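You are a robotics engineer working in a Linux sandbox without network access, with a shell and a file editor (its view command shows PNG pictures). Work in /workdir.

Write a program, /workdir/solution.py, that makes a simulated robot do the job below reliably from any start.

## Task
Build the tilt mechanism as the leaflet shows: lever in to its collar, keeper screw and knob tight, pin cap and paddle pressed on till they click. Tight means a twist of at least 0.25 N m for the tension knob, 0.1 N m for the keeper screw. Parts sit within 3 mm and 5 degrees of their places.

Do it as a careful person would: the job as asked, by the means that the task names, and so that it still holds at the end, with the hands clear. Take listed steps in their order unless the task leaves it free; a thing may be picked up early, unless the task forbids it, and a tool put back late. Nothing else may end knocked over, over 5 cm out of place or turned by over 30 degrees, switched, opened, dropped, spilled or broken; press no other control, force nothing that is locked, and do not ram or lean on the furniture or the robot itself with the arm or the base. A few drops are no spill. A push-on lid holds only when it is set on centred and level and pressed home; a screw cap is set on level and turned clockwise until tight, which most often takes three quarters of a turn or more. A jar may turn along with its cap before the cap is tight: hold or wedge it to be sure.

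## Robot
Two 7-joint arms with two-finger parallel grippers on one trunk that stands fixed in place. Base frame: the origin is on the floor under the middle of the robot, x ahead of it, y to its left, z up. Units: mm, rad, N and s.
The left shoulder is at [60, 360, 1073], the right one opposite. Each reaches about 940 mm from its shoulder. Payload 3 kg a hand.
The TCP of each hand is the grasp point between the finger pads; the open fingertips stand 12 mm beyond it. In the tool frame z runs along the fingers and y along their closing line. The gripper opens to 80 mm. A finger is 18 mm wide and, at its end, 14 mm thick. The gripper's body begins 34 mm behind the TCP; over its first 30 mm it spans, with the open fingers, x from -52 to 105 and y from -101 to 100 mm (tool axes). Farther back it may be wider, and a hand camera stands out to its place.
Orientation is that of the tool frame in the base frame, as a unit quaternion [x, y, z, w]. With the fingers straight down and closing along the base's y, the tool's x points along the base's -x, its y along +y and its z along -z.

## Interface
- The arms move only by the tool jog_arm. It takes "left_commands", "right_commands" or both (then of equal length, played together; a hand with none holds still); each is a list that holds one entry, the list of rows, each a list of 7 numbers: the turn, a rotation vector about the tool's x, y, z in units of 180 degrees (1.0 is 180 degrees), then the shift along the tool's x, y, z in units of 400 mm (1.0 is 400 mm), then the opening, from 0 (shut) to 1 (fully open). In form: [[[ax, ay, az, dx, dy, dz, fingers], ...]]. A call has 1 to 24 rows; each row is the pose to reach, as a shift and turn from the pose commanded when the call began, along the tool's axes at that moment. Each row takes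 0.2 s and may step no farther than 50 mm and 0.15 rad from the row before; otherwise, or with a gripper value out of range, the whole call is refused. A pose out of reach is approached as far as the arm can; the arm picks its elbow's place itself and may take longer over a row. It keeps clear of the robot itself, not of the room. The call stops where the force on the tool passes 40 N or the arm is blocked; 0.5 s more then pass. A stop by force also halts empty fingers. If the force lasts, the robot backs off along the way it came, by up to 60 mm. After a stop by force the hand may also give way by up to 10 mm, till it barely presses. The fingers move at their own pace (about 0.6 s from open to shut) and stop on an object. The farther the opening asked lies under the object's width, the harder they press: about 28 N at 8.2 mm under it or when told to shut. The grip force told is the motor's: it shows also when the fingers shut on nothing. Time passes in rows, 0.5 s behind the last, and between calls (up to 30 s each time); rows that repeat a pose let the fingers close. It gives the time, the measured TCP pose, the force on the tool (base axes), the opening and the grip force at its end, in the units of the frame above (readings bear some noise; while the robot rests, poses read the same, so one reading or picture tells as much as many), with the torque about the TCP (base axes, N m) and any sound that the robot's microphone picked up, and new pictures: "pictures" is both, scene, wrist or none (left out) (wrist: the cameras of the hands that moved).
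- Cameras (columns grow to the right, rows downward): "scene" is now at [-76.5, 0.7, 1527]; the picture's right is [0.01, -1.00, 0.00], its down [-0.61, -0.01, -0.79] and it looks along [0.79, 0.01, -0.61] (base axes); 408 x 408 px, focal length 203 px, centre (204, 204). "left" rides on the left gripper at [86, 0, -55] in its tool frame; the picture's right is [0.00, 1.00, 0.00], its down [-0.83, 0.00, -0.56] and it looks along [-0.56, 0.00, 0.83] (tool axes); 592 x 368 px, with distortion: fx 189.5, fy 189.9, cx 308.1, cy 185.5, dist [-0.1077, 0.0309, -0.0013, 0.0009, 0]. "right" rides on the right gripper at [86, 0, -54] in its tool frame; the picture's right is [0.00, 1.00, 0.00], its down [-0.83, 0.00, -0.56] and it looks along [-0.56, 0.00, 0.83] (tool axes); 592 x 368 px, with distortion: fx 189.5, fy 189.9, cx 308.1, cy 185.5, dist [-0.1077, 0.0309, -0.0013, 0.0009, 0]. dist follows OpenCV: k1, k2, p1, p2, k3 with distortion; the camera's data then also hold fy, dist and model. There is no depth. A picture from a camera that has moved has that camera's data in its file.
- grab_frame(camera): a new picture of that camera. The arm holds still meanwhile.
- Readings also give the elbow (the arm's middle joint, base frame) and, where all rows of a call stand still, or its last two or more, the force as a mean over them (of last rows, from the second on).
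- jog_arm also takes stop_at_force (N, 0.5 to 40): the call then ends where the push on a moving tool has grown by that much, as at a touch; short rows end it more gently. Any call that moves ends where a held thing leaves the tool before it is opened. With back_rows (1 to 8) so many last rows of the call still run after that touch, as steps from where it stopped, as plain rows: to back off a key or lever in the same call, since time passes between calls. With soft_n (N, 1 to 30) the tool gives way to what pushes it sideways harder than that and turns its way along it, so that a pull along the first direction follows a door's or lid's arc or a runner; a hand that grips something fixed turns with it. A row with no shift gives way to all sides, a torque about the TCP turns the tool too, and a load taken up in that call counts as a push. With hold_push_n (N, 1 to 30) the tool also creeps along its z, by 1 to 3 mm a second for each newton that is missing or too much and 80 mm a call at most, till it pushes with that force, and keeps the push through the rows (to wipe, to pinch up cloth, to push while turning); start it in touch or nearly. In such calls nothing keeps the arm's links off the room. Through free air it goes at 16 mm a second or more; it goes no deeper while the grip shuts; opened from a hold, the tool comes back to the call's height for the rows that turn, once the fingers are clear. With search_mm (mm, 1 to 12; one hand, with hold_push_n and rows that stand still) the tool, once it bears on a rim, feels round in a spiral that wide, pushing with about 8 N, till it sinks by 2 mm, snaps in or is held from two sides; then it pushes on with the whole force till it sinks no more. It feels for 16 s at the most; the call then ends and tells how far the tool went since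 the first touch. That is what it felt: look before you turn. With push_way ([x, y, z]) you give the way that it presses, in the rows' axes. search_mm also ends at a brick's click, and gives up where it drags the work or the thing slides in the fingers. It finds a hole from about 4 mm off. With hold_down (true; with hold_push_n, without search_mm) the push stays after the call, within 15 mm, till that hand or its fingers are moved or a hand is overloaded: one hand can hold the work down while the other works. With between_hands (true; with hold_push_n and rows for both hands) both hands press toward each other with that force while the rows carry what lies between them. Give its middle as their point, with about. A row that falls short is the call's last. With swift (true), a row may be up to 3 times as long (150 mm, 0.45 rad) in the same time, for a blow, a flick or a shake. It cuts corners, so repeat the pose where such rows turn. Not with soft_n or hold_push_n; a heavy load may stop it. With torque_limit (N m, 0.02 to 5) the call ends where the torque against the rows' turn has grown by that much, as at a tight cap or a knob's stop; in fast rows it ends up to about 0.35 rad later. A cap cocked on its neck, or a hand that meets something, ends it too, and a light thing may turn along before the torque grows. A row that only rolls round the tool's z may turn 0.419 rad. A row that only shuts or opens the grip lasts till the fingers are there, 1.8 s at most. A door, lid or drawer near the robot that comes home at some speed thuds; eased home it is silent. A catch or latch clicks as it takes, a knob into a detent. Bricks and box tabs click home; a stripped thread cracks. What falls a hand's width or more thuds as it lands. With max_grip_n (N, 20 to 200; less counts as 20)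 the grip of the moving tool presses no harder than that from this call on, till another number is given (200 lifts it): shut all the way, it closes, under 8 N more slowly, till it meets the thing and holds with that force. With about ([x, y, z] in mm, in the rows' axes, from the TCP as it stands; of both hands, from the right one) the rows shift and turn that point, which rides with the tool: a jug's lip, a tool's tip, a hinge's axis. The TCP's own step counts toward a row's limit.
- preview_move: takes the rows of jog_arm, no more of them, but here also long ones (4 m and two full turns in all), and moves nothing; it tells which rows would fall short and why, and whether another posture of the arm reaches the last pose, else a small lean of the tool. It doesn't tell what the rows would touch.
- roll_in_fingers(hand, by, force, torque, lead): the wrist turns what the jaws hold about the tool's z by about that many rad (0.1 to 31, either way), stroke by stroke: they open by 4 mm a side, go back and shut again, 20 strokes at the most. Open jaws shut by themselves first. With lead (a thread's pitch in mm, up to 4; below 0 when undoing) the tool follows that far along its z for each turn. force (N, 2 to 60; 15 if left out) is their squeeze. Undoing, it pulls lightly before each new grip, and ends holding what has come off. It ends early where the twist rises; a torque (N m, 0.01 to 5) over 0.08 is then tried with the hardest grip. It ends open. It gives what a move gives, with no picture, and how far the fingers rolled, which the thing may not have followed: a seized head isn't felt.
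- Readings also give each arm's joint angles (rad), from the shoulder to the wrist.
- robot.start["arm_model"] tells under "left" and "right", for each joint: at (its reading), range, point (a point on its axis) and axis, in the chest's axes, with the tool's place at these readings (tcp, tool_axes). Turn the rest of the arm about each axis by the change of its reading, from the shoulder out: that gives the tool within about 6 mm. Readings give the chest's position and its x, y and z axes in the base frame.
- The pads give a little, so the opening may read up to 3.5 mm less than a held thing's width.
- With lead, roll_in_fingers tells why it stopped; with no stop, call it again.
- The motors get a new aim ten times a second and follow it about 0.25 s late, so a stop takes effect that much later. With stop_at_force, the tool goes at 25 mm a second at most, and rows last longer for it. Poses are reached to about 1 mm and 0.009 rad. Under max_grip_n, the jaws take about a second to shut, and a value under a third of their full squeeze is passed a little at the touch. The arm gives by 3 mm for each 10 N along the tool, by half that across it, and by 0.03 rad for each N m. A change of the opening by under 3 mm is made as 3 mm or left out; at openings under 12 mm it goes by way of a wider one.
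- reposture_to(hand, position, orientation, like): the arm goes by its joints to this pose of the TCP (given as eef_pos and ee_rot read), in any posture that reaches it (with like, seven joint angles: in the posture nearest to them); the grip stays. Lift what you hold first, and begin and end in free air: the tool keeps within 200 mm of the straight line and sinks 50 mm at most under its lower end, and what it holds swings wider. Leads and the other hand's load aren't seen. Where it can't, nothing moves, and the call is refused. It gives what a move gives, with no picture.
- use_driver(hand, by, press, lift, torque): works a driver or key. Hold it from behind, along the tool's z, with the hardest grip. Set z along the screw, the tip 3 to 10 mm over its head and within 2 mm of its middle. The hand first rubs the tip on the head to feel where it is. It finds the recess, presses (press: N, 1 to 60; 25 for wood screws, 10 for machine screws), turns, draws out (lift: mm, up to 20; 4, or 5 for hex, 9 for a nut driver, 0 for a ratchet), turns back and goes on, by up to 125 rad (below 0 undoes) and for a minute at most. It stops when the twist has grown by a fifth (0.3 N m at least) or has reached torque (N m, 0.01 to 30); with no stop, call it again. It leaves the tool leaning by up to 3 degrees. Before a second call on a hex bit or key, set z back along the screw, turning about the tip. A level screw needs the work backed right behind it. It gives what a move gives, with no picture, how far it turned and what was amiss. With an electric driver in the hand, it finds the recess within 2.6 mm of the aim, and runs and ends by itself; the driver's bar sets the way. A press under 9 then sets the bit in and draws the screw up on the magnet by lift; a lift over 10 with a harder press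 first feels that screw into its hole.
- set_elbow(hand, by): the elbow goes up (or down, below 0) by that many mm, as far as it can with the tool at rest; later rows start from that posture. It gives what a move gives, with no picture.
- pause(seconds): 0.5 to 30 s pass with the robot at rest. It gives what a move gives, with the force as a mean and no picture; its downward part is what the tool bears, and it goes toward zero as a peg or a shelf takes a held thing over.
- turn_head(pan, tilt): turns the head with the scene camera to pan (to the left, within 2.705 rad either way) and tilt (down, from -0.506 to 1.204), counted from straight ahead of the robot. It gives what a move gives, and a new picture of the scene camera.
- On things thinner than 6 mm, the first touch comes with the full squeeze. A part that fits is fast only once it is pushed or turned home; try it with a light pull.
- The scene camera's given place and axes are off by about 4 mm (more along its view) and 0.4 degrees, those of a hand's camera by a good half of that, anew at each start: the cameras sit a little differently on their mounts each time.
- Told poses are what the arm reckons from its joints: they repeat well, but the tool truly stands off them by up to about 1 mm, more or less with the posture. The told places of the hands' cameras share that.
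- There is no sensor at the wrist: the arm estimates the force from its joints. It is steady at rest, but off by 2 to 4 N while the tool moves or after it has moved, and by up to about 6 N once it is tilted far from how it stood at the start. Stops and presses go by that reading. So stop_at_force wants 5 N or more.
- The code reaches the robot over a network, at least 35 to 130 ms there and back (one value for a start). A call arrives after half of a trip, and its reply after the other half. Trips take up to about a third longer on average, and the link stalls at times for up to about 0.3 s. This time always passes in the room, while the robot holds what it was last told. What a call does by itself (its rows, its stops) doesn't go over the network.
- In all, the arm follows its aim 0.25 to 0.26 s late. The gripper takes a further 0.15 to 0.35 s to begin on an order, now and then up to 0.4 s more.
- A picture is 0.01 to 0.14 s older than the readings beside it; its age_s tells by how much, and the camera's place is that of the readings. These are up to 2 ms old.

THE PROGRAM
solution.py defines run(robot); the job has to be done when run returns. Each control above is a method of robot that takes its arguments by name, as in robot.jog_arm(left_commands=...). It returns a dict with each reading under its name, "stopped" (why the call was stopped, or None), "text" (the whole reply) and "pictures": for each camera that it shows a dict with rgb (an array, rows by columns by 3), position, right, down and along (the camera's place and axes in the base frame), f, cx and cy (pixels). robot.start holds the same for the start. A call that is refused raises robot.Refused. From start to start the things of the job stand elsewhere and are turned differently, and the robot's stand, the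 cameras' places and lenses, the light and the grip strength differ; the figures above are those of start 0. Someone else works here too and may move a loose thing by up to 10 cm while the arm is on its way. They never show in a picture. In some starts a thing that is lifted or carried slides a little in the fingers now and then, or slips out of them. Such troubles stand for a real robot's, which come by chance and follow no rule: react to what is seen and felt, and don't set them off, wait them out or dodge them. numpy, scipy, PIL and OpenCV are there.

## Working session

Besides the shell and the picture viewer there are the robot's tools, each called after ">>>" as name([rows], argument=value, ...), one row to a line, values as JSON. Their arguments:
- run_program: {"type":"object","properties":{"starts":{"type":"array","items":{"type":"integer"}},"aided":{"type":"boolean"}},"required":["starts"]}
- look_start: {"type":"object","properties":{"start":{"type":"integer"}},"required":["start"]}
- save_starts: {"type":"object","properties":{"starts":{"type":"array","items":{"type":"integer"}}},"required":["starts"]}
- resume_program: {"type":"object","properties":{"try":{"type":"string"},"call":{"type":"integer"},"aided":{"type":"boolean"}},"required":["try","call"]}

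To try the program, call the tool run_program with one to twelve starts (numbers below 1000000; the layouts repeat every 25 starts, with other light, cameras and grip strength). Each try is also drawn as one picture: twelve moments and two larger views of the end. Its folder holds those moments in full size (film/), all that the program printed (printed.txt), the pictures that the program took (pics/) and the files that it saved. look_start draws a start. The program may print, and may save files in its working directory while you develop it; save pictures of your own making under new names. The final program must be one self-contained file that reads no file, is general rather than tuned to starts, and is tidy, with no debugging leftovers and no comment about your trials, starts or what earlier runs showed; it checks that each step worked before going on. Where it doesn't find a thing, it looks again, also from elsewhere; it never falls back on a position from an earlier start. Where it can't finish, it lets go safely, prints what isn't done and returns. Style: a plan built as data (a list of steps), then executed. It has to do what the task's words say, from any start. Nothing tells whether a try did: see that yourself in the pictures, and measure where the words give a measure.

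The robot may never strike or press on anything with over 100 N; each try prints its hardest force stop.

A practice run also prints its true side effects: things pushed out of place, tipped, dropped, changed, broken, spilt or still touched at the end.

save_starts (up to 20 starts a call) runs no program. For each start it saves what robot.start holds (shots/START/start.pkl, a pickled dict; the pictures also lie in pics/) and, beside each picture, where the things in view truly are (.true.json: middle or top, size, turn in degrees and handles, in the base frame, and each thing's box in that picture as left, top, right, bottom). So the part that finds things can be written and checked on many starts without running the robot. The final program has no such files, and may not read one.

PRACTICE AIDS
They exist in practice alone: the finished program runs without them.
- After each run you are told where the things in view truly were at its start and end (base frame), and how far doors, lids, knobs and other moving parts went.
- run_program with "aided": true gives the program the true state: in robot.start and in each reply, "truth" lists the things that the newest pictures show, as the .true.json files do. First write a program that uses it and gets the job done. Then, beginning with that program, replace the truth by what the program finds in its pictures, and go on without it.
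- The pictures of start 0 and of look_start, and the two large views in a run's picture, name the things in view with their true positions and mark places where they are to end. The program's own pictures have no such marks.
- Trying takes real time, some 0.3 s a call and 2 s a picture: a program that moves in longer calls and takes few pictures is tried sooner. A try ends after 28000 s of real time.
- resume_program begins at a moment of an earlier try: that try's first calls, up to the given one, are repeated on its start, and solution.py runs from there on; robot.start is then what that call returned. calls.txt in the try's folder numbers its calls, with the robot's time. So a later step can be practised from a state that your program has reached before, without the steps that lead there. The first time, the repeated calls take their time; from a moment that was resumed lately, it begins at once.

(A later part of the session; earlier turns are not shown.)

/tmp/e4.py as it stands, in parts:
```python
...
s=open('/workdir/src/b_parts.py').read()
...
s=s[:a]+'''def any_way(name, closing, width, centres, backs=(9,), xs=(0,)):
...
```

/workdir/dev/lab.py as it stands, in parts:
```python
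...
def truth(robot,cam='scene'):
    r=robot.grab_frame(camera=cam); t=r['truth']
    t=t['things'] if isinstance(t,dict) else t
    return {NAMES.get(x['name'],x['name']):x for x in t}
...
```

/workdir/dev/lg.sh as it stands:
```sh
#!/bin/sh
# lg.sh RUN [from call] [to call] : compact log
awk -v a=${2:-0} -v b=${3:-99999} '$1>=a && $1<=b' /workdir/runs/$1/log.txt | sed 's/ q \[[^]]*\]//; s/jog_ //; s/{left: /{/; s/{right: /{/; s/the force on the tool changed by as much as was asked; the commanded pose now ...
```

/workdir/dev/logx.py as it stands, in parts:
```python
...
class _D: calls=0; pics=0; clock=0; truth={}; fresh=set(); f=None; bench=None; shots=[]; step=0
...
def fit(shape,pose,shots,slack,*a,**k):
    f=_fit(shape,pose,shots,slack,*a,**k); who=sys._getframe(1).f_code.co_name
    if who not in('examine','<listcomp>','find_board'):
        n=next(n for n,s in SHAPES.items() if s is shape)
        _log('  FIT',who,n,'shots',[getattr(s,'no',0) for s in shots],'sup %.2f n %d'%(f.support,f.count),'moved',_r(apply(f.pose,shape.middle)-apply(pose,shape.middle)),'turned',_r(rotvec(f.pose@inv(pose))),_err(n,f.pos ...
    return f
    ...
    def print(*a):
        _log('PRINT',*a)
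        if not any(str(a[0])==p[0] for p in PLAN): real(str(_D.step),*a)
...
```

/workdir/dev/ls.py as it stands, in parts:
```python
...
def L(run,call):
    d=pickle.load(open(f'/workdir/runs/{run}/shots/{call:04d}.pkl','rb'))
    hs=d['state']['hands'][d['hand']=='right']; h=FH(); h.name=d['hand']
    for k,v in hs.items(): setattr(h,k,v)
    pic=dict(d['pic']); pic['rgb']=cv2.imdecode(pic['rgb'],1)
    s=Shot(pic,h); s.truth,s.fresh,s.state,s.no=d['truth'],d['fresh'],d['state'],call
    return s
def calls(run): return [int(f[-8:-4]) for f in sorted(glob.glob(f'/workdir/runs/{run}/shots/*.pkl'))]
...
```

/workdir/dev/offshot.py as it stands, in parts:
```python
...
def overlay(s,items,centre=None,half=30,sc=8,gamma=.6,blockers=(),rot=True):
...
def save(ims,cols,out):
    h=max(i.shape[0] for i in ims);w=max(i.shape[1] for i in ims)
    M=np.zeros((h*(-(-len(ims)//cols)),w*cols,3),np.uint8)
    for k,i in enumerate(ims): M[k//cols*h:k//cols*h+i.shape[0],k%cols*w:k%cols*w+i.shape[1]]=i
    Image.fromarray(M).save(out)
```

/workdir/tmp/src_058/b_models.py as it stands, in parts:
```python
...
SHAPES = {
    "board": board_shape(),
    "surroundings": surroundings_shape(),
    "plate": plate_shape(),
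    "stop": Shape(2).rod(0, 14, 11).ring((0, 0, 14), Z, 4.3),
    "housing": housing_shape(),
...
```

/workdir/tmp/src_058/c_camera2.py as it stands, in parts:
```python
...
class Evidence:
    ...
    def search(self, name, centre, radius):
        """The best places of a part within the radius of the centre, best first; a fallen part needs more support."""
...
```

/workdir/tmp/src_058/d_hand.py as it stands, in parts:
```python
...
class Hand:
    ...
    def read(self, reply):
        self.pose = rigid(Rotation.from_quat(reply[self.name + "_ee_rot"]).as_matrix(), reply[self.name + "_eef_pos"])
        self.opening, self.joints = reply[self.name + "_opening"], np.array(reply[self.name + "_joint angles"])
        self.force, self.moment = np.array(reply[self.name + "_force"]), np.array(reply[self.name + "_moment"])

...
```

```bash
cd /workdir; export OMP_NUM_THREADS=1; W=200 sh dev/lg.sh 058_start61 387 425 | grep -v " LOOK"; cat > /tmp/a.py <<'E'
exec(open('/workdir/dev/ls.py').read())
R='058_start61'
ims=[]
for c in (398,400,415,417,440,442):
    c=min(calls(R),key=lambda x:abs(x-c)); s=L(R,c); nxt=min(x for x in calls(R) if x>c+1); 
    t=s.truth['lever']; print(c,t)
    ims.append(overlay(s,[(SHAPES['board'],s.state['poses']['board'])],sc=1.1,rot=True))
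save(ims,2,'/tmp/o.png')
E
python3 /tmp/a.py
```

```text
 387 918.7 FIT refit lever shots [387] sup 0.65 n 149 moved [0.7,0.4,0.0] turned [0,0,0.0] err[0.2,0,0.4] tilt 90
388 921.2 r {9,saf: 6} p [607.9,-199.8,777.3] z [0.26,0.01,-0.97] F [-0.5,-0.5,0.3] op 19.6 pick>pick>feel
389 922.5 r {4,saf: 6} p [609.9,-201.0,769.3] z [0.26,0.01,-0.97] F [-0.9,0,0.2] op 19.6 pick>pick>feel
390 923.9 r {3} p [609.9,-200.9,769.4] z [0.26,0.01,-0.97] F [-1.2,0,0.2] op 7.3 pick>pick>fingers
391 925.4 r {5} p [609.6,-200.6,794.7] z [0.26,0.01,-0.97] F [-1.0,-0.3,-1.2] op 7.3 fetch>pick>pick
392 926.9 r {4} p [613.8,-178.5,816.8] z [0.28,0,-0.96] F [-1.2,0.1,0.1] op 0.0 STOP:row 3: the held thing left the tool; the commanded pose is now the measured one approach>travel>follow
392 926.9 TROUBLE the right hand did not get through: row 3: the held thing left the tool; the commanded pose is now the measured one approach>travel>follow
 392 926.9 PRINT trouble: the right hand did not get through: row 3: the held thing left the tool; the commanded pose is now the measured one
 392 926.9 PRINT push the lever in to its collar
 392 926.9 ==== STEP -1 resume cpu 67
 393 928.7 r {6} p [614.0,-178.2,816.8] z [0.28,0,-0.96] F [-0.8,0,-0.1] op 0.0 resume>recover>pinches
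 393 928.7 ==== STEP 11 mount lever cpu 67
394 932.7 r {16} p [655.9,54.0,931.0] z [0,-0.01,-1.0] F [-0.4,-1.0,0.5] op 0.0 view>travel>follow
395 934.5 r {3} p [655.7,54.4,932.0] z [0,-0.01,-1.0] F [-0.7,-0.3,0.3] op 80.1 view>travel>fingers
 396 934.5 FIT fit_plate plate shots [396] sup 0.58 n 662 moved [0.1,0.1,-1.6] turned [0,0,-0.0] err[-0.3,-0.2,-1.6] dyaw 0.6 tilt 0
397 937.3 r {9} p [585.5,-194.7,889.0] z [0,0,-1.0] F [-0.3,0.4,1.1] op 80.1 view>travel>follow
399 940.3 r {11} p [637.1,-204.1,888.7] z [0,0,-1.0] F [-0.7,-0.6,0.8] op 80.1 view>travel>follow
 400 940.3 EXAM lever sup 0.20 n 319 err[-1.1,24.3,-9.3] tilt 90
 400 940.3 SEARCH lever 0.23 err[-79.4,-23.0,-19.4] tilt 90 | 0.20 err[-79.8,67.6,-19.2] tilt 90 | 0.17 err[-4.6,-0.4,-4.2] tilt 90 cpu 0.3
 400 940.3 FIT loosen lever shots [398,400] sup 0.24 n 365 moved [0.1,-0.6,-1.4] turned [0.9,0,0.1] err[-79.3,-23.5,-20.8] tilt 90
 400 940.3 FIT loosen lever shots [398,400] sup 0.23 n 351 moved [-1.2,3.8,-3.7] turned [-1.3,-0.1,-1.4] err[-79.7,-44.9,-16.0] tilt 90
 400 940.3 FIT loosen lever shots [398,400] sup 0.25 n 358 moved [0.3,-1.9,0.9] turned [1.9,0,0.2] err[-79.3,-40.5,-19.6] tilt 90
 400 940.3 FIT loosen lever shots [398,400] sup 0.26 n 367 moved [-0.3,2.0,-1.2] turned [3.4,-0.1,0.6] err[-79.3,-22.6,-20.6] tilt 90
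 400 940.3 FIT loosen lever shots [398,400] sup 0.07 n 362 moved [0.9,0.5,-0.8] turned [1.7,0,-0.3] err[-83.0,-40,-26.6] tilt 90
 400 940.3 FIT loosen lever shots [398,400] sup 0.22 n 366 moved [0,1.0,-1.2] turned [-0.1,0,-0.9] err[-79.6,-4.2,-18.8] tilt 90
 400 940.3 FIT loosen lever shots [398,400] sup 0.26 n 362 moved [0.2,0.2,-2.0] turned [0.3,0,0.2] err[-79.1,-40.3,-21.7] tilt 90
 400 940.3 FIT loosen lever shots [398,400] sup 0.25 n 360 moved [-0.3,0,-1.4] turned [0.5,0,0.2] err[-79.6,-40.6,-16.6] tilt 90
 400 940.3 FIT loosen lever shots [398,400] sup 0.22 n 337 moved [0,1.4,0.7] turned [0.5,0,-0.0] err[-79.2,-66.4,-19.9] tilt 90
 400 940.3 FIT loosen lever shots [398,400] sup 0.25 n 357 moved [1.3,-0.1,0.2] turned [-0.1,-0.1,0.2] err[-79.3,-40.6,-19.4] tilt 90
 400 940.3 FIT loosen lever shots [398,400] sup 0.26 n 364 moved [3.2,0.2,0.4] turned [2.1,0,0.2] err[-79.1,-40.2,-21.9] tilt 90
 400 940.3 FIT loosen lever shots [398,400] sup 0.25 n 357 moved [-0.1,-0.2,0.5] turned [1.6,0,-0.1] err[-79.4,-40.7,-19.1] tilt 90
 400 940.3 FIT loosen lever shots [398,400] sup 0.24 n 355 moved [0.1,3.9,0.1] turned [-0.3,0,-0.0] err[-79.2,-44.1,-20.4] tilt 90
 400 940.3 FIT loosen lever shots [398,400] sup 0.25 n 357 moved [1.0,2.1,-0.1] turned [0.1,0,0.0] err[-79.4,-40.7,-19.2] tilt 90
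 400 940.3 FIT loosen lever shots [398,400] sup 0.25 n 357 moved [0,0.1,-0.1] turned [0.2,0,0.0] err[-79.4,-40.6,-19.2] tilt 90
 400 940.3 FIT loosen lever shots [398,400] sup 0.22 n 342 moved [0,0.1,-0.3] turned [-0.3,0,-0.0] err[-79.2,-61.8,-19.6] tilt 90
 400 940.3 FIT loosen lever shots [398,400] sup 0.26 n 364 moved [2.9,-0.1,3.4] turned [3.1,0,-0.2] err[-80.2,-40.9,-11.2] tilt 90
 400 940.3 FIT loosen lever shots [398,400] sup 0.26 n 361 moved [3.1,0.5,-0.1] turned [1.9,0,0.2] err[-79.1,-40.2,-21.7] tilt 90
 400 940.3 FIT loosen lever shots [398,400] sup 0.25 n 357 moved [0,0,-0.2] turned [0.3,0,-1.5] err[-79.3,-40.7,-19.4] tilt 90
 400 940.3 FIT loosen lever shots [398,400] sup 0.22 n 344 moved [0,1.4,-0.3] turned [-0.2,0,-0.0] err[-79.2,-59.8,-19.6] tilt 90
 400 940.3 FIT loosen lever shots [398,400] sup 0.27 n 364 moved [3.6,-0.1,3.9] turned [3.1,0,0.3] err[-80.2,-40.9,-11.3] tilt 90
 400 940.3 FIT loosen lever shots [398,400] sup 0.22 n 347 moved [3.7,1.2,-0.1] turned [-0.4,0,1.4] err[-79.3,-58.2,-19.4] tilt 90
 400 940.3 FIT loosen lever shots [398,400] sup 0.25 n 357 moved [0,0,-0.2] turned [0.1,0,-1.1] err[-79.3,-40.7,-19.3] tilt 90
 400 940.3 FIT loosen lever shots [398,400] sup 0.25 n 357 moved [0,-0.1,0.0] turned [2.3,0,-2.4] err[-79.4,-40.8,-19.0] tilt 90
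 400 940.3 FIT loosen lever shots [398,400] sup 0.26 n 363 moved [0.3,0.4,-2.7] turned [-0.5,-0.1,0.2] err[-79.1,-40.3,-21.8] tilt 90
 400 940.3 FIT loosen lever shots [398,400] sup 0.25 n 362 moved [4.0,0.2,1.6] turned [1.9,-0.1,1.2] err[-79.5,-40.5,-17.5] tilt 90
 400 940.3 FIT loosen lever shots [398,400] sup 0.21 n 342 moved [4.0,1.1,2.0] turned [-0.3,0,-0.1] err[-79.5,-62.1,-17.3] tilt 90
 400 940.3 FIT loosen lever shots [398,400] sup 0.25 n 359 moved [0.2,2.6,-2.1] turned [0.3,0,0.1] err[-79.1,-40.4,-21.2] tilt 90
 400 940.3 FIT loosen lever shots [398,400] sup 0.14 n 356 moved [1.3,0.2,-0.1] turned [0.4,0,1.1] err[-78.1,-40.5,-18.0] tilt 90
 400 940.3 FIT loosen lever shots [398,400] sup 0.11 n 370 moved [1.6,0.2,1.0] turned [1.6,0,-1.8] err[-77.9,-27.8,-18.0] tilt 90
 400 940.3 FIT loosen lever shots [398,400] sup 0.16 n 361 moved [1.4,0.3,0.6] turned [1.2,-0.1,0.8] err[-78.0,-40.4,-18.6] tilt 90
 400 940.3 FIT loosen lever shots [398,400] sup 0.25 n 357 moved [2.5,0,-0.1] turned [0.1,0,0.0] err[-79.4,-40.7,-19.2] tilt 90
 400 940.3 FIT loosen lever shots [398,400] sup 0.12 n 357 moved [-0.4,0,-1.3] turned [2.5,0.1,-0.1] err[-77.0,-50.6,-20.9] tilt 90
 400 940.3 FIT loosen lever shots [398,400] sup 0.25 n 357 moved [0,0,-0.1] turned [0.1,-0.1,0.0] err[-79.3,-40.7,-19.3] tilt 90
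 400 940.3 FIT loosen lever shots [398,400] sup 0.26 n 368 moved [0.4,-2.5,0.3] turned [4.9,0,0.5] err[-79.0,-39.9,-22.8] tilt 90
 400 940.3 FIT loosen lever shots [398,400] sup 0.13 n 365 moved [1.5,-0.7,0.1] turned [-0.3,0,0.8] err[-78.0,-13.3,-18.8] tilt 90
 400 940.3 FIT loosen lever shots [398,400] sup 0.22 n 371 moved [3.2,1.8,0.7] turned [-1.5,0,-0.2] err[-79.5,-27.9,-18.3] tilt 90
 400 940.3 FIT loosen lever shots [398,400] sup 0.22 n 368 moved [0.2,-1.2,-1.5] turned [0.6,0,-0.9] err[-79.3,-15.8,-20.4] tilt 90
 400 940.3 FIT loosen lever shots [398,400] sup 0.23 n 365 moved [0,-0.8,-3.4] turned [-0.7,0,-0.2] err[-79.4,-17.7,-19.5] tilt 90
 400 940.3 FIT loosen lever shots [398,400] sup 0.25 n 359 moved [0.1,0.3,-1.3] turned [-0.9,-0.1,0.1] err[-79.3,-40.4,-20.0] tilt 90
 400 940.3 FIT loosen lever shots [398,400] sup 0.25 n 356 moved [0,-0.2,-3.5] turned [-0.4,0,1.0] err[-79.4,-40.9,-18.9] tilt 90
 400 940.3 FIT loosen lever shots [398,400] sup 0.25 n 357 moved [0,0,-0.1] turned [0.1,-0.1,0.0] err[-79.3,-40.7,-19.3] tilt 90
 400 940.3 FIT loosen lever shots [398,400] sup 0.29 n 372 moved [0.2,0.5,-3.7] turned [2.0,-0.1,0.8] err[-73.4,-40.2,-24.4] tilt 90
 400 940.3 FIT loosen lever shots [398,400] sup 0.08 n 336 moved [1.6,-0.6,0.7] turned [0.4,0,0.2] err[-82.1,-61.0,-18.1] tilt 90
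 400 940.3 FIT loosen lever shots [398,400] sup 0.13 n 352 moved [4.8,-0.1,5.1] turned [3.7,0,-0.2] err[-80.9,-40.8,-12.2] tilt 90
 400 940.3 FIT loosen lever shots [398,400] sup 0.26 n 362 moved [0.3,0.4,-1.2] turned [1.6,0,0.2] err[-79.1,-40.2,-21.6] tilt 90
 400 940.3 FIT loosen lever shots [398,400] sup 0.25 n 355 moved [2.8,0,0.4] turned [0.7,0,0.7] err[-79.4,-40.7,-19.1] tilt 90
 400 940.3 FIT loosen lever shots [398,400] sup 0.21 n 368 moved [0.2,0.3,1.3] turned [2.6,0,0.4] err[-76.2,-40.4,-17.8] tilt 90
 400 940.3 FIT loosen lever shots [398,400] sup 0.25 n 357 moved [0,-0.1,0.1] turned [2.1,0,-0.0] err[-79.4,-40.8,-19.1] tilt 90
 400 940.3 FIT loosen lever shots [398,400] sup 0.25 n 356 moved [-0.3,0,-0.2] turned [1.0,0,-1.5] err[-79.4,-40.7,-19.3] tilt 90
 400 940.3 FIT loosen lever shots [398,400] sup 0.37 n 366 moved [0.7,0.5,-8.0] turned [-0.4,0,-0.0] err[-75.1,-40.2,-27.0] tilt 90
 400 940.3 FIT loosen lever shots [398,400] sup 0.36 n 357 moved [-0.3,0.2,-7.9] turned [-0.5,0,0.4] err[-75.0,-49.3,-27.0] tilt 90
 400 940.3 FIT loosen lever shots [398,400] sup 0.25 n 356 moved [0,0,-0.0] turned [1.8,0,0.0] err[-79.4,-40.8,-19.1] tilt 90
 400 940.3 FIT loosen lever shots [398,400] sup 0.22 n 366 moved [4.1,0.7,1.8] turned [2.4,0,1.1] err[-79.6,-32.7,-17.3] tilt 90
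 400 940.3 FIT loosen lever shots [398,400] sup 0.11 n 318 moved [-1.5,-2.3,-0.8] turned [-0.1,0,-1.5] err[-78.5,-89.7,-18.2] tilt 90
 400 940.3 FIT loosen lever shots [398,400] sup 0.22 n 352 moved [2.6,0.6,-0.4] turned [-0.1,0,-0.0] err[-79.3,-54.2,-19.6] tilt 90
 400 940.3 FIT loosen lever shots [398,400] sup 0.25 n 365 moved [0.2,0.5,1.1] turned [2.7,0,0.3] err[-79.1,-40.2,-22.0] tilt 90
 400 940.3 FIT loosen lever shots [398,400] sup 0.22 n 343 moved [0.1,-0.1,-0.3] turned [0.5,0,0.0] err[-79.1,-61.2,-20.8] tilt 90
 400 940.3 FIT loosen lever shots [398,400] sup 0.25 n 356 moved [0,0.2,-0.3] turned [-0.1,0,0.0] err[-79.3,-40.6,-19.4] tilt 90
 400 940.3 FIT loosen lever shots [398,400] sup 0.26 n 359 moved [-0.7,-3.0,-0.1] turned [2.5,0,0.3] err[-80.3,-41.0,-10.5] tilt 90
 400 940.3 FIT loosen lever shots [398,400] sup 0.41 n 367 moved [0.9,0.2,-2.6] turned [0.4,0.1,-0.1] err[-71.5,-40.6,-21.6] tilt 90
 400 940.3 FIT loosen lever shots [398,400] sup 0.25 n 357 moved [0,0.2,-0.2] turned [0.5,0,-1.7] err[-79.3,-40.6,-19.3] tilt 90
 400 940.3 FIT loosen lever shots [398,400] sup 0.28 n 366 moved [1.2,0.6,-7.1] turned [2.3,-0.1,0.2] err[-74.5,-40.1,-26.2] tilt 90
 400 940.3 FIT loosen lever shots [398,400] sup 0.14 n 368 moved [1.6,0.5,2.4] turned [7.5,0.4,-1.6] err[-77.9,-12.3,-18.1] tilt 90
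 400 940.3 FIT loosen lever shots [398,400] sup 0.23 n 366 moved [-1.4,-0.9,-0.6] turned [1.6,0,0.1] err[-79.5,1.4,-19.9] tilt 90
 400 940.3 FIT loosen lever shots [398,400] sup 0.23 n 374 moved [0.1,0.9,-1.0] turned [-1.1,0,-0.1] err[-79.3,-27.6,-20.0] tilt 90
 400 940.3 FIT loosen lever shots [398,400] sup 0.09 n 351 moved [-0.5,0.2,0.4] turned [0.2,0,-0.0] err[-77.8,-54.7,-18.8] tilt 90
 400 940.3 FIT loosen lever shots [398,400] sup 0.22 n 351 moved [0.4,1.1,-0.5] turned [-0.2,0,1.1] err[-79.2,-54.7,-19.7] tilt 90
 400 940.3 FIT loosen lever shots [398,400] sup 0.22 n 366 moved [0.1,1.3,1.5] turned [-0.3,0,-0.1] err[-79.4,-4.7,-19.9] tilt 90
 400 940.3 FIT loosen lever shots [398,400] sup 0.22 n 358 moved [0,0.6,-0.4] turned [-0.2,0,-0.0] err[-79.3,-51.0,-19.6] tilt 90
 400 940.3 FIT loosen lever shots [398,400] sup 0.25 n 356 moved [0,-0.1,-2.9] turned [-0.4,0,0.8] err[-79.4,-41.0,-18.9] tilt 90
 400 940.3 FIT loosen lever shots [398,400] sup 0.25 n 360 moved [2.2,0,2.9] turned [2.9,-0.1,1.9] err[-80,-40.8,-13.2] tilt 90
 400 940.3 FIT loosen lever shots [398,400] sup 0.26 n 363 moved [0.3,0.5,-2.5] turned [0.4,-0.1,0.2] err[-79.1,-40.3,-21.6] tilt 90
 400 940.3 FIT loosen lever shots [398,400] sup 0.25 n 356 moved [0,0.1,-0.3] turned [0.2,0,0.0] err[-79.4,-40.6,-19.2] tilt 90
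 400 940.3 FIT loosen lever shots [398,400] sup 0.25 n 356 moved [1.9,0,-1.4] turned [0,-0.1,0.0] err[-79.4,-40.8,-19.0] tilt 90
 400 940.3 FIT loosen lever shots [398,400] sup 0.20 n 356 moved [-0.4,-0.4,-0.9] turned [1.1,0,-0.1] err[-76.5,-41.2,-15.7] tilt 90
 400 940.3 FIT loosen lever shots [398,400] sup 0.29 n 366 moved [-0.2,0.7,-9.2] turned [0.7,-0.1,-0.1] err[-75.8,-40.1,-28.2] tilt 90
 400 940.3 FIT loosen lever shots [398,400] sup 0.25 n 355 moved [1.1,0.1,-0.2] turned [0.2,0,0.0] err[-79.3,-40.7,-19.3] tilt 90
 400 940.3 FIT loosen lever shots [398,400] sup 0.22 n 374 moved [-0.3,0.4,-0.3] turned [4.4,0,0.6] err[-76.1,-40.4,-18.7] tilt 90
 400 940.3 FIT loosen lever shots [398,400] sup 0.25 n 356 moved [0,0.1,-0.1] turned [0.1,0,0.5] err[-79.4,-40.7,-19.2] tilt 90
 400 940.3 FIT loosen lever shots [398,400] sup 0.25 n 356 moved [0,0,0.0] turned [1.2,0,-1.4] err[-79.4,-40.8,-19.1] tilt 90
 400 940.3 FIT loosen lever shots [398,400] sup 0.29 n 365 moved [1.0,0,-5.1] turned [-3.0,0,1.1] err[-73.1,-40.8,-24.1] tilt 90
 400 940.3 FIT loosen lever shots [398,400] sup 0.26 n 351 moved [0,-2.3,0.1] turned [-3.8,0.1,0.8] err[-79.4,-41.4,-19.0] tilt 90
 400 940.3 FIT loosen lever shots [398,400] sup 0.24 n 357 moved [1.2,0.2,-0.8] turned [1.3,-0.1,0.1] err[-79.6,-40.6,-17.3] tilt 90
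 400 940.3 FIT loosen lever shots [398,400] sup 0.25 n 356 moved [0,0.1,-0.2] turned [0.2,0,0.0] err[-79.3,-40.7,-19.3] tilt 90
 400 940.3 FIT loosen lever shots [398,400] sup 0.22 n 353 moved [-0.1,0.9,-0.5] turned [0.1,0,-1.9] err[-79.3,-53.2,-19.6] tilt 90
 400 940.3 FIT loosen lever shots [398,400] sup 0.22 n 366 moved [0.1,-0.2,-1.4] turned [-0.1,0,-0.0] err[-79.5,-8.2,-19.1] tilt 90
 400 940.3 FIT loosen lever shots [398,400] sup 0.26 n 363 moved [0.2,0.5,-2.2] turned [1.3,0,-2.1] err[-79.1,-40.3,-21.3] tilt 90
 400 940.3 FIT loosen lever shots [398,400] sup 0.03 n 361 moved [0.3,1.6,1.4] turned [0.9,0,1.9] err[-85.7,-31.9,-17.8] tilt 90
 400 940.3 FIT loosen lever shots [398,400] sup 0.26 n 367 moved [0.2,2.1,-1.5] turned [3.1,0,0.6] err[-79.3,-22.5,-20.5] tilt 90
 400 940.3 CONFIRM lever True err[-79.4,-23.0,-19.4] tilt 90 z [0,1.0,-0.03]
 400 940.3 PICK lever right grip 0 w 8 lean 2 cost 3.2 to [664.9,102.9,801.0]
401 944.6 r {3} p [636.6,-203.8,888.6] z [0,0,-1.0] F [-0.5,-1.0,1.0] op 19.9 pick>travel>fingers
402 950.1 r {24} p [548.1,-206.1,854.2] z [0.01,-0.02,-1.0] F [-1.0,0.5,0.4] op 19.9 pick>travel>follow
403 951.2 r {3} p [536.7,-207.4,850.0] z [0,-0.03,-1.0] F [0,-0.6,0.5] op 19.9 pick>travel>follow
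404 953.6 r {3,saf: np.float64(11.546717477313466)} p [535.9,-206.5,804.0] z [0,-0.03,-1.0] F [0.3,0.1,0.4] op 19.9 pick>travel>follow
 405 953.6 FIT refit lever shots [405] sup 0.31 n 170 moved [1.5,0.1,0.0] turned [0,0,0.0] err[-78.0,-22.8,-19.4] tilt 90
406 956.3 r {10,saf: 6} p [537.8,-206.4,762.1] z [0,-0.03,-1.0] F [-0.6,-0.7,1.2] op 19.9 pick>pick>feel
407 957.8 r {5,saf: 6} p [538.3,-206.3,754.5] z [0,-0.03,-1.0] F [-1.3,-0.6,1.1] op 19.9 pick>pick>feel
408 959.4 r {3} p [538.2,-206.2,753.5] z [0,-0.03,-1.0] F [-1.1,0.1,1.2] op 0.0 pick>pick>fingers
409 960.9 r {3} p [538.2,-206.2,753.5] z [0,-0.03,-1.0] F [-1.1,0.1,1.2] op 19.9 pick>pick>fingers
410 963.5 r {10,saf: 12} p [537.9,-206.7,803.6] z [0,-0.03,-1.0] F [-0.7,-0.7,0.3] op 19.9 pick>pick>feel
410 963.5 TROUBLE the right hand did not get hold of the lever fetch>pick>pick
 410 963.5 PRINT trouble: the right hand did not get hold of the lever
 410 963.5 PRINT push the lever in to its collar
 410 963.5 ==== STEP -1 resume cpu 70
 410 963.5 ==== STEP 11 mount lever cpu 70
411 967.3 r {15} p [655.1,54.8,932.1] z [0,0,-1.0] F [-1.6,-0.5,-0.3] op 19.9 view>travel>follow
412 969.3 r {3} p [655.4,54.9,932.1] z [0,0,-1.0] F [-1.2,0.5,-0.6] op 80.1 view>travel>fingers
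 413 969.3 FIT fit_plate plate shots [413] sup 0.57 n 641 moved [0.1,-0.1,-1.7] turned [0,0,0.0] err[-0.2,-0.3,-1.7] dyaw 0.6 tilt 0
414 972.1 r {10} p [518.5,-181.1,879.1] z [0,0,-1.0] F [-0.1,0,0.0] op 80.1 view>travel>follow
416 975.2 r {11} p [501.0,-228.6,880.1] z [0,0,-1.0] F [0.1,-0.1,0.2] op 80.1 view>travel>follow
 417 975.2 EXAM lever sup 0.32 n 362 err[-78.9,-23.6,-19.3] tilt 90
 417 975.2 SEARCH lever 0.50 err[8.1,2.0,-10.3] tilt 90 | 0.40 err[6.7,40,-10.3] tilt 90 | 0.35 err[-78.8,-70.5,-19.3] tilt 90 cpu 0.3
 417 975.2 CONFIRM lever True err[8.1,2.0,-10.4] tilt 90 z [0.06,-1.0,-0.03]
 417 975.2 PICK lever right grip 2 w 8 lean 8 cost 3.1 to [665.0,102.7,801.0]
418 977.9 r {3} p [501.0,-228.5,880.0] z [0,0,-1.0] F [0,-0.1,0.1] op 19.6 pick>travel>fingers
419 980.5 r {10} p [606.8,-200.8,852.8] z [0.12,0.04,-0.99] F [0,0.2,0.7] op 19.6 pick>travel>follow
420 982.9 r {3,saf: np.float64(11.509607692249636)} p [616.8,-198.7,815.1] z [0.13,0.04,-0.99] F [-1.5,0.2,-0.4] op 19.6 pick>travel>follow
 421 982.9 FIT refit lever shots [421] sup 0.28 n 156 moved [0.1,0.3,-0.0] turned [0,0,-1.1] err[8.2,2.3,-10.4] tilt 90
422 985.3 r {9,saf: 6} p [622.1,-198.5,773.7] z [0.12,0.04,-0.99] F [-0.8,0.1,0.2] op 19.6 pick>pick>feel
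423 986.8 r {4,saf: 6} p [622.5,-197.9,770.1] z [0.13,0.04,-0.99] F [-0.3,-1.0,-0.1] op 19.6 STOP:row 4: TOUCH pick>pick>feel
424 989.4 r {10,saf: 12} p [616.1,-198.1,818.7] z [0.12,0.04,-0.99] F [-0.4,0.1,-0.8] op 19.6 pick>pick>feel
424 989.4 TROUBLE the right hand did not get hold of the lever fetch>pick>pick
 424 989.4 PRINT trouble: the right hand did not get hold of the lever
 424 989.4 PRINT push the lever in to its collar
 424 989.4 ==== STEP -1 resume cpu 72
 424 989.4 ==== STEP 11 mount lever cpu 72
425 993.2 r {15} p [655.8,54.5,932.0] z [0,0,-1.0] F [-0.5,-0.9,-0.3] op 19.6 view>travel>follow
398 {'name': 'height lever', 'centre': [616.0, -192.0, 767.0], 'size': [18.0, 18.0, 220.0], 'yaw': -178.0, 'tilt': 90, 'foot_top_z': [756.0, 777.0]}
400 {'name': 'height lever', 'centre': [616.0, -192.0, 767.0], 'size': [18.0, 18.0, 220.0], 'yaw': -178.0, 'tilt': 90, 'foot_top_z': [756.0, 777.0]}
415 {'name': 'height lever', 'centre': [616.0, -192.0, 767.0], 'size': [18.0, 18.0, 220.0], 'yaw': -178.0, 'tilt': 90, 'foot_top_z': [756.0, 777.0]}
417 {'name': 'height lever', 'centre': [616.0, -192.0, 767.0], 'size': [18.0, 18.0, 220.0], 'yaw': -178.0, 'tilt': 90, 'foot_top_z': [756.0, 777.0]}
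440 {'name': 'height lever', 'centre': [643.0, -191.0, 757.0], 'size': [18.0, 18.0, 220.0], 'yaw': -5.0, 'tilt': 92, 'foot_top_z': [741.0, 773.0]}
442 {'name': 'height lever', 'centre': [643.0, -191.0, 757.0], 'size': [18.0, 18.0, 220.0], 'yaw': -5.0, 'tilt': 92, 'foot_top_z': [741.0, 773.0]}
```

View /tmp/o.png

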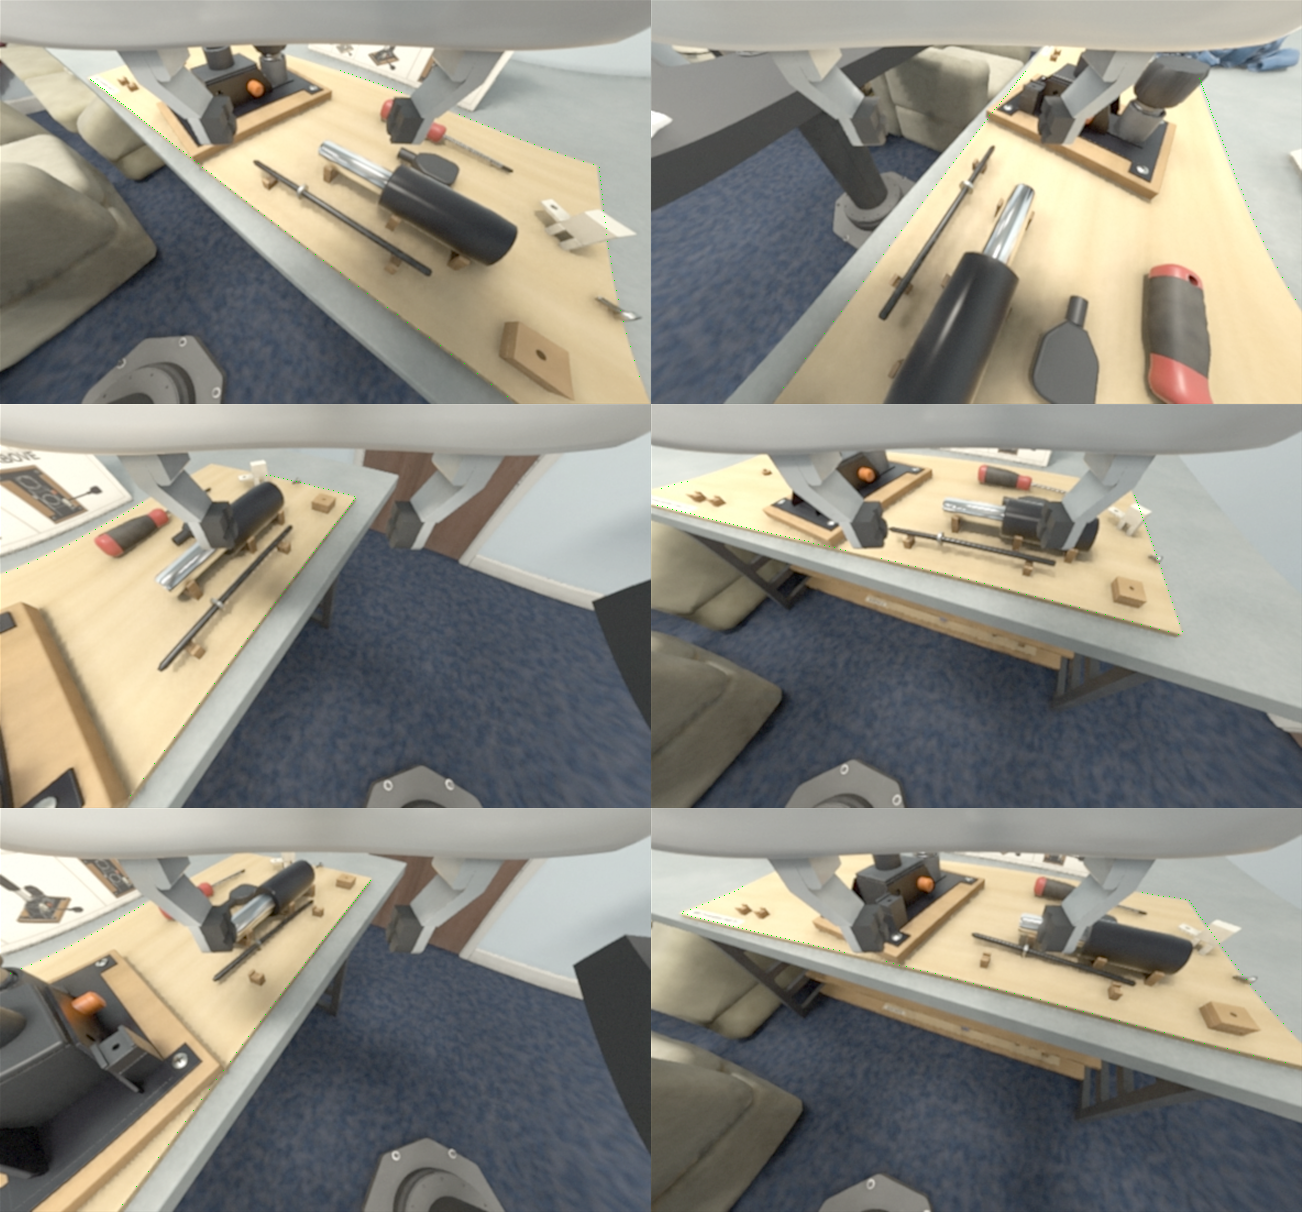

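```bash
cd /workdir; grep -a "TROUBLE\|CONFIRM screwd\|PICK screwd\|STROKE\|TIP\|STEP 1[45]" runs/058_start50/log.txt | sed -n '/STEP 14/,$p' | cut -c1-170; cat dev/drop.py; for s in 51 55 56 57 58 60 62 63 64 68; do echo $s $(grep -ac STROKE runs/058_start$s/log.txt) $(grep -a "TIP" runs/058_start$s/log.txt | cut -c18-45 | tr '\n' ' ') $(grep -a STROKE runs/058_start$s/log.txt | awk '{print $5}' | tr '\n' ' '); done
```

```text
 461 1061.1 ==== STEP 14 drive_screw cpu 62
 465 1067.5   CONFIRM screwdriver True err[1.6, -1.3, -5.2] tilt 0 z [0.0, 1.0, 0.07]
 465 1067.5   PICK screwdriver right grip 0 w 33 lean 21 cost 0.5 to [680.0, -130.0, 920.0]
 488 1112.3   TIP [1.0, 0.2, 178.2] op 29.0
 499 1144.0   STROKE height 3.6 False stray [-0.6, -0.7] screw [623.0, 19.0, 810.0] 152.0 op 29.0
 508 1170.2   STROKE height 2.7 False stray [-0.3, -0.4] screw [623.0, 19.0, 809.0] -119.0 op 28.9
 517 1195.9   STROKE height 6.0 False stray [-0.4, -0.5] screw [623.0, 19.0, 808.0] -31.0 op 28.9
 523 1210.2   TIP [-0.2, -0.2, 181.8] op 28.9
 534 1241.3   STROKE height 9.5 False stray [-0.9, -0.8] screw [623.0, 19.0, 807.0] 59.0 op 28.5
 543 1267.8   STROKE height 8.7 False stray [-1.3, -0.9] screw [623.0, 19.0, 807.0] 148.0 op 28.5
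 552 1293.4   STROKE height 7.8 False stray [-0.5, -0.7] screw [623.0, 19.0, 806.0] -120.0 op 28.5
 558 1302.0   STROKE height 14.8 False stray [-0.1, 0.3] screw [623.0, 19.0, 806.0] -120.0 op 19.6
 558 1302.0 TROUBLE the screwdriver has left the fingers drive_screw>turn_down
 573 1345.6 ==== STEP 14 drive_screw cpu 67
 579 1357.2   CONFIRM screwdriver True err[-3.1, 0.0, -3.2] tilt 79 z [0.0, 1.0, 0.07]
 579 1357.2   PICK screwdriver left grip 2 w 33 lean 27 cost 0.1 to [680.0, -130.0, 920.0]
 627 1448.7 TROUBLE the left hand did not get through: stopped in row 14 (left hand): the held thing left the tool; the commanded pose is now the measured one drive_screw
 634 1460.8 ==== STEP 14 drive_screw cpu 70
 640 1473.5   CONFIRM screwdriver True err[2.2, 1.0, -5.2] tilt 0 z [0.98, -0.17, 0.07]
 640 1473.5   PICK screwdriver left grip 9 w 33 lean 19 cost 8.1 to [921.6, 249.0, 751.6]
 664 1520.1   CONFIRM screwdriver True err[-0.1, -0.2, -5.2] tilt 0 z [-1.0, -0.04, 0.07]
 664 1520.1   PICK screwdriver left grip 2 w 33 lean 27 cost -0.2 to [680.0, -130.0, 920.0]
 672 1534.2 TROUBLE the screwdriver did not stay in the left hand drive_screw>take_driver>pick_driver>fetch>pick>pick
 679 1547.4 ==== STEP 14 drive_screw cpu 74
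 685 1562.7   CONFIRM screwdriver True err[-0.2, -0.1, -5.3] tilt 0 z [-1.0, -0.07, 0.07]
 685 1562.7   PICK screwdriver left grip 2 w 33 lean 27 cost -0.3 to [680.0, -130.0, 920.0]
 721 1640.9   TIP [-2.0, 4.2, 175.8] op 29.0
 729 1652.3   TIP [-1.5, 3.2, 176.0] op 29.0
 740 1683.3   STROKE height -0.8 False stray [0.3, -0.3] screw [623.0, 19.0, 805.0] -27.0 op 28.9
 751 1715.5   STROKE height -1.5 False stray [-0.1, -0.7] screw [623.0, 19.0, 805.0] 60.0 op 28.9
 762 1737.4   STROKE height -1.9 True stray [0.5, -1.0] screw [623.0, 19.0, 804.0] -37.0 op 29.0
 763 1738.5 ==== STEP 15 return_driver cpu 78
 784 1782.8   CONFIRM screwdriver True err[2.3, -1.5, 1.8] tilt 173 z [-0.01, 1.0, 0.07]


# ================================================================ DEV: deliberate drops to practise recovery
class _X: rng=None; done=set(); P=0.5; SEED=1
_pick3=pick
def _chance(B,key,p):
    if _X.rng is None: _X.rng=np.random.default_rng(int(abs(B.board[1,3])*1000)+_X.SEED)
    first=key not in _X.done; _X.done.add(key)
    return first and _X.rng.random()<p
def _drop(B,h,high):
    r=_X.rng; name=h.held
    if high:
        top=shift(0,0,max(r.uniform(845,900)-h.aim[2,3],0))@h.aim
        h.feel(top,force=12,step=5)
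        d=turn(Z,r.uniform(0,360))[:3,0]; d[0]*=.4
        tilted=about(top,top[:3,3],turn(turn(Z,r.uniform(0,360))[:3,0],r.uniform(0,30)))
        if B.room(h,tilted,B.cloud(h))>12: h.line(tilted)
        end=shift(60*d)@h.aim
        if B.room(h,end,B.cloud(h))<12: end=h.aim
    else: end=h.aim
    rows=[blend(h.aim,end,s) for s in (.25,.5,.75,1)]
    h.rows(rows,[min(h.grip.width+25,80)]*4); h.rows([h.aim]*3); h.fingers(h.grip.squeeze); h.lost=True
    _log('  DROPPED',name,_r(h.pose[:3,3]))
    raise Trouble('DROP '+name)
def pick(B,m):
    _pick3(B,m)
    if m.name!='plate' and _chance(B,m.name,_X.P): _drop(B,m.hand,True)
_true3=true_up
def true_up(B,h):
    ok=_true3(B,h)
    if _chance(B,'left driver',.5):
        if _X.rng.random()<.5: _drop(B,h,False)
        lay_driver(B,h); raise Trouble('DROP laid')
    return ok
51 9 [-0.5, -0.2, 179.1] op 28.9 3.2 2.3 1.8 1.2 0.2 -0.4 -1.4 -2.1 -2.2
55 9 [0.8, 0.8, 179.3] op 29.0 [0.8, 0.0, 181.4] op 29.0 3.2 2.6 4.4 1.3 0.3 -0.4 -1.2 -2.2 -2.4
56 9 [-0.5, -0.5, 180.3] op 28.9 3.3 2.7 1.8 1.1 0.3 -0.4 -1.1 -2.0 -2.0
57 9 [0.0, 1.8, 180.0] op 29.0 3.8 3.1 2.3 1.4 0.9 -0.0 -0.7 -1.5 -1.8
58 9 [-1.2, 0.5, 180.2] op 28.7 3.5 2.7 1.7 0.9 0.4 -0.5 -1.1 -1.9 -2.1
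60 9 [-1.2, 0.8, 178.2] op 28.9 3.8 3.1 2.3 1.6 0.8 0.3 -0.6 -1.5 -1.6
62 8 [1.0, -2.5, 180.6] op 28.9 3.2 2.4 1.6 0.8 -0.1 -0.8 -1.7 -2.4
63 9 [0.2, 2.0, 181.0] op 29.0 3.2 2.3 1.7 0.7 0.2 -0.8 -1.6 -2.2 -2.4
64 10 [-4.0, 0.5, 182.9] op 28.9 [1.8, 0.0, 176.9] op 29.0 [0.2, 0.0, 185.8] op 28.9 [4.0, 0.2, 177.1] op 29.0 3.3 2.3 1.6 0.6 -0.3 -0.8 -1.7 -2.5 1.9 -2.0
68 9 [-2.8, 0.8, 178.4] op 29.1 3.9 2.8 2.2 1.3 0.5 -0.1 -1.0 -1.9 -2.3
```

```bash
cd /workdir; sed -i "s/if who not in('examine','<listcomp>','find_board')/if who not in('examine','<listcomp>','find_board','loosen')/" dev/logx.py; for f in runs/0{33,38,48,58}_start*/log.txt; do grep -a "EXAM\|SEARCH\|CONFIRM\|FIT loosen" $f | awk -v f=$(dirname $f | sed 's,runs/,,') '$1>20{ if($3=="EXAM"){e=$0; l=""; s=""} else if($3=="FIT"){l=$0} else if($3=="SEARCH"){s=$0} else if($3=="CONFIRM" && l!=""){ match(l,/shots \[[^]]*\]/); n=split(substr(l,RSTART,RLENGTH),a,","); match(e,/sup [0-9.]*/); es=substr(e,RSTART+4,4); $2=""; print f, n, es, $0}}' ; done | awk '{print}' | sed 's/CONFIRM //; s/ z \[.*//' > /tmp/loose.txt; wc -l /tmp/loose.txt; awk '$2==3' /tmp/loose.txt | cut -c1-110; echo; awk '$2==2' /tmp/loose.txt | python3 -c "
import sys,re
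n=0
for l in sys.stdin:
    m=re.search(r'err(\[.*?\])',l)
    if not m or max(map(abs,eval(m[1])))>4: print(l.strip()[:110])
    else: n+=1
print(n,'fine')"
```

```text
109 /tmp/loose.txt
038_start25 3 0.38 206  sleeve True err[-0.1, -0.2, -0.7] tilt 16
038_start27 3 0.12 355  lever True err[1.0, -1.2, -1.5] tilt 112
038_start29 3 0.19 330  sleeve False z
038_start29 3 0.14 462  sleeve False z
038_start29 3 0.19 489  sleeve False z
038_start29 3 0.17 567  sleeve False z
038_start29 3 0.21 607  sleeve False z
038_start30 3 0.21 233  sleeve True err[0.6, 0.3, 0.5] tilt 0
038_start31 3 0.51 136  pin True err[0.2, -0.5, 0.0] tilt 90
048_start39 3 0.41 264  sleeve True err[-0.6, 0.8, 0.3] tilt 18
048_start42 3 0.09 293  washer True err[0.1, 0.1, 0.4] tilt 0
048_start52 3 0.30 489  screwdriver True err[0.2, 2.7, -0.1] tilt 65
048_start59 3 0.47 335  lever True err[0.4, 0.5, 0.4] tilt 95
058_start64 3 0.15 286  sleeve True err[0.0, 0.8, 0.5] tilt 0

038_start33 2 0.01 333  knob False z
048_start37 2 0.20 254  sleeve False z
048_start37 2 0.15 312  knob False z
058_start61 2 0.20 400  lever True err[-79.4, -23.0, -19.4] tilt 90
058_start61 2 0.03 431  lever True err[-110.8, 80.9, -9.4] tilt 92
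058_start61 2 0.31 442  lever True err[-106.6, -60.9, -9.4] tilt 92
058_start62 2 0.34 560  screwdriver True err[-0.6, 0.1, -5.3] tilt 0
88 fine
```

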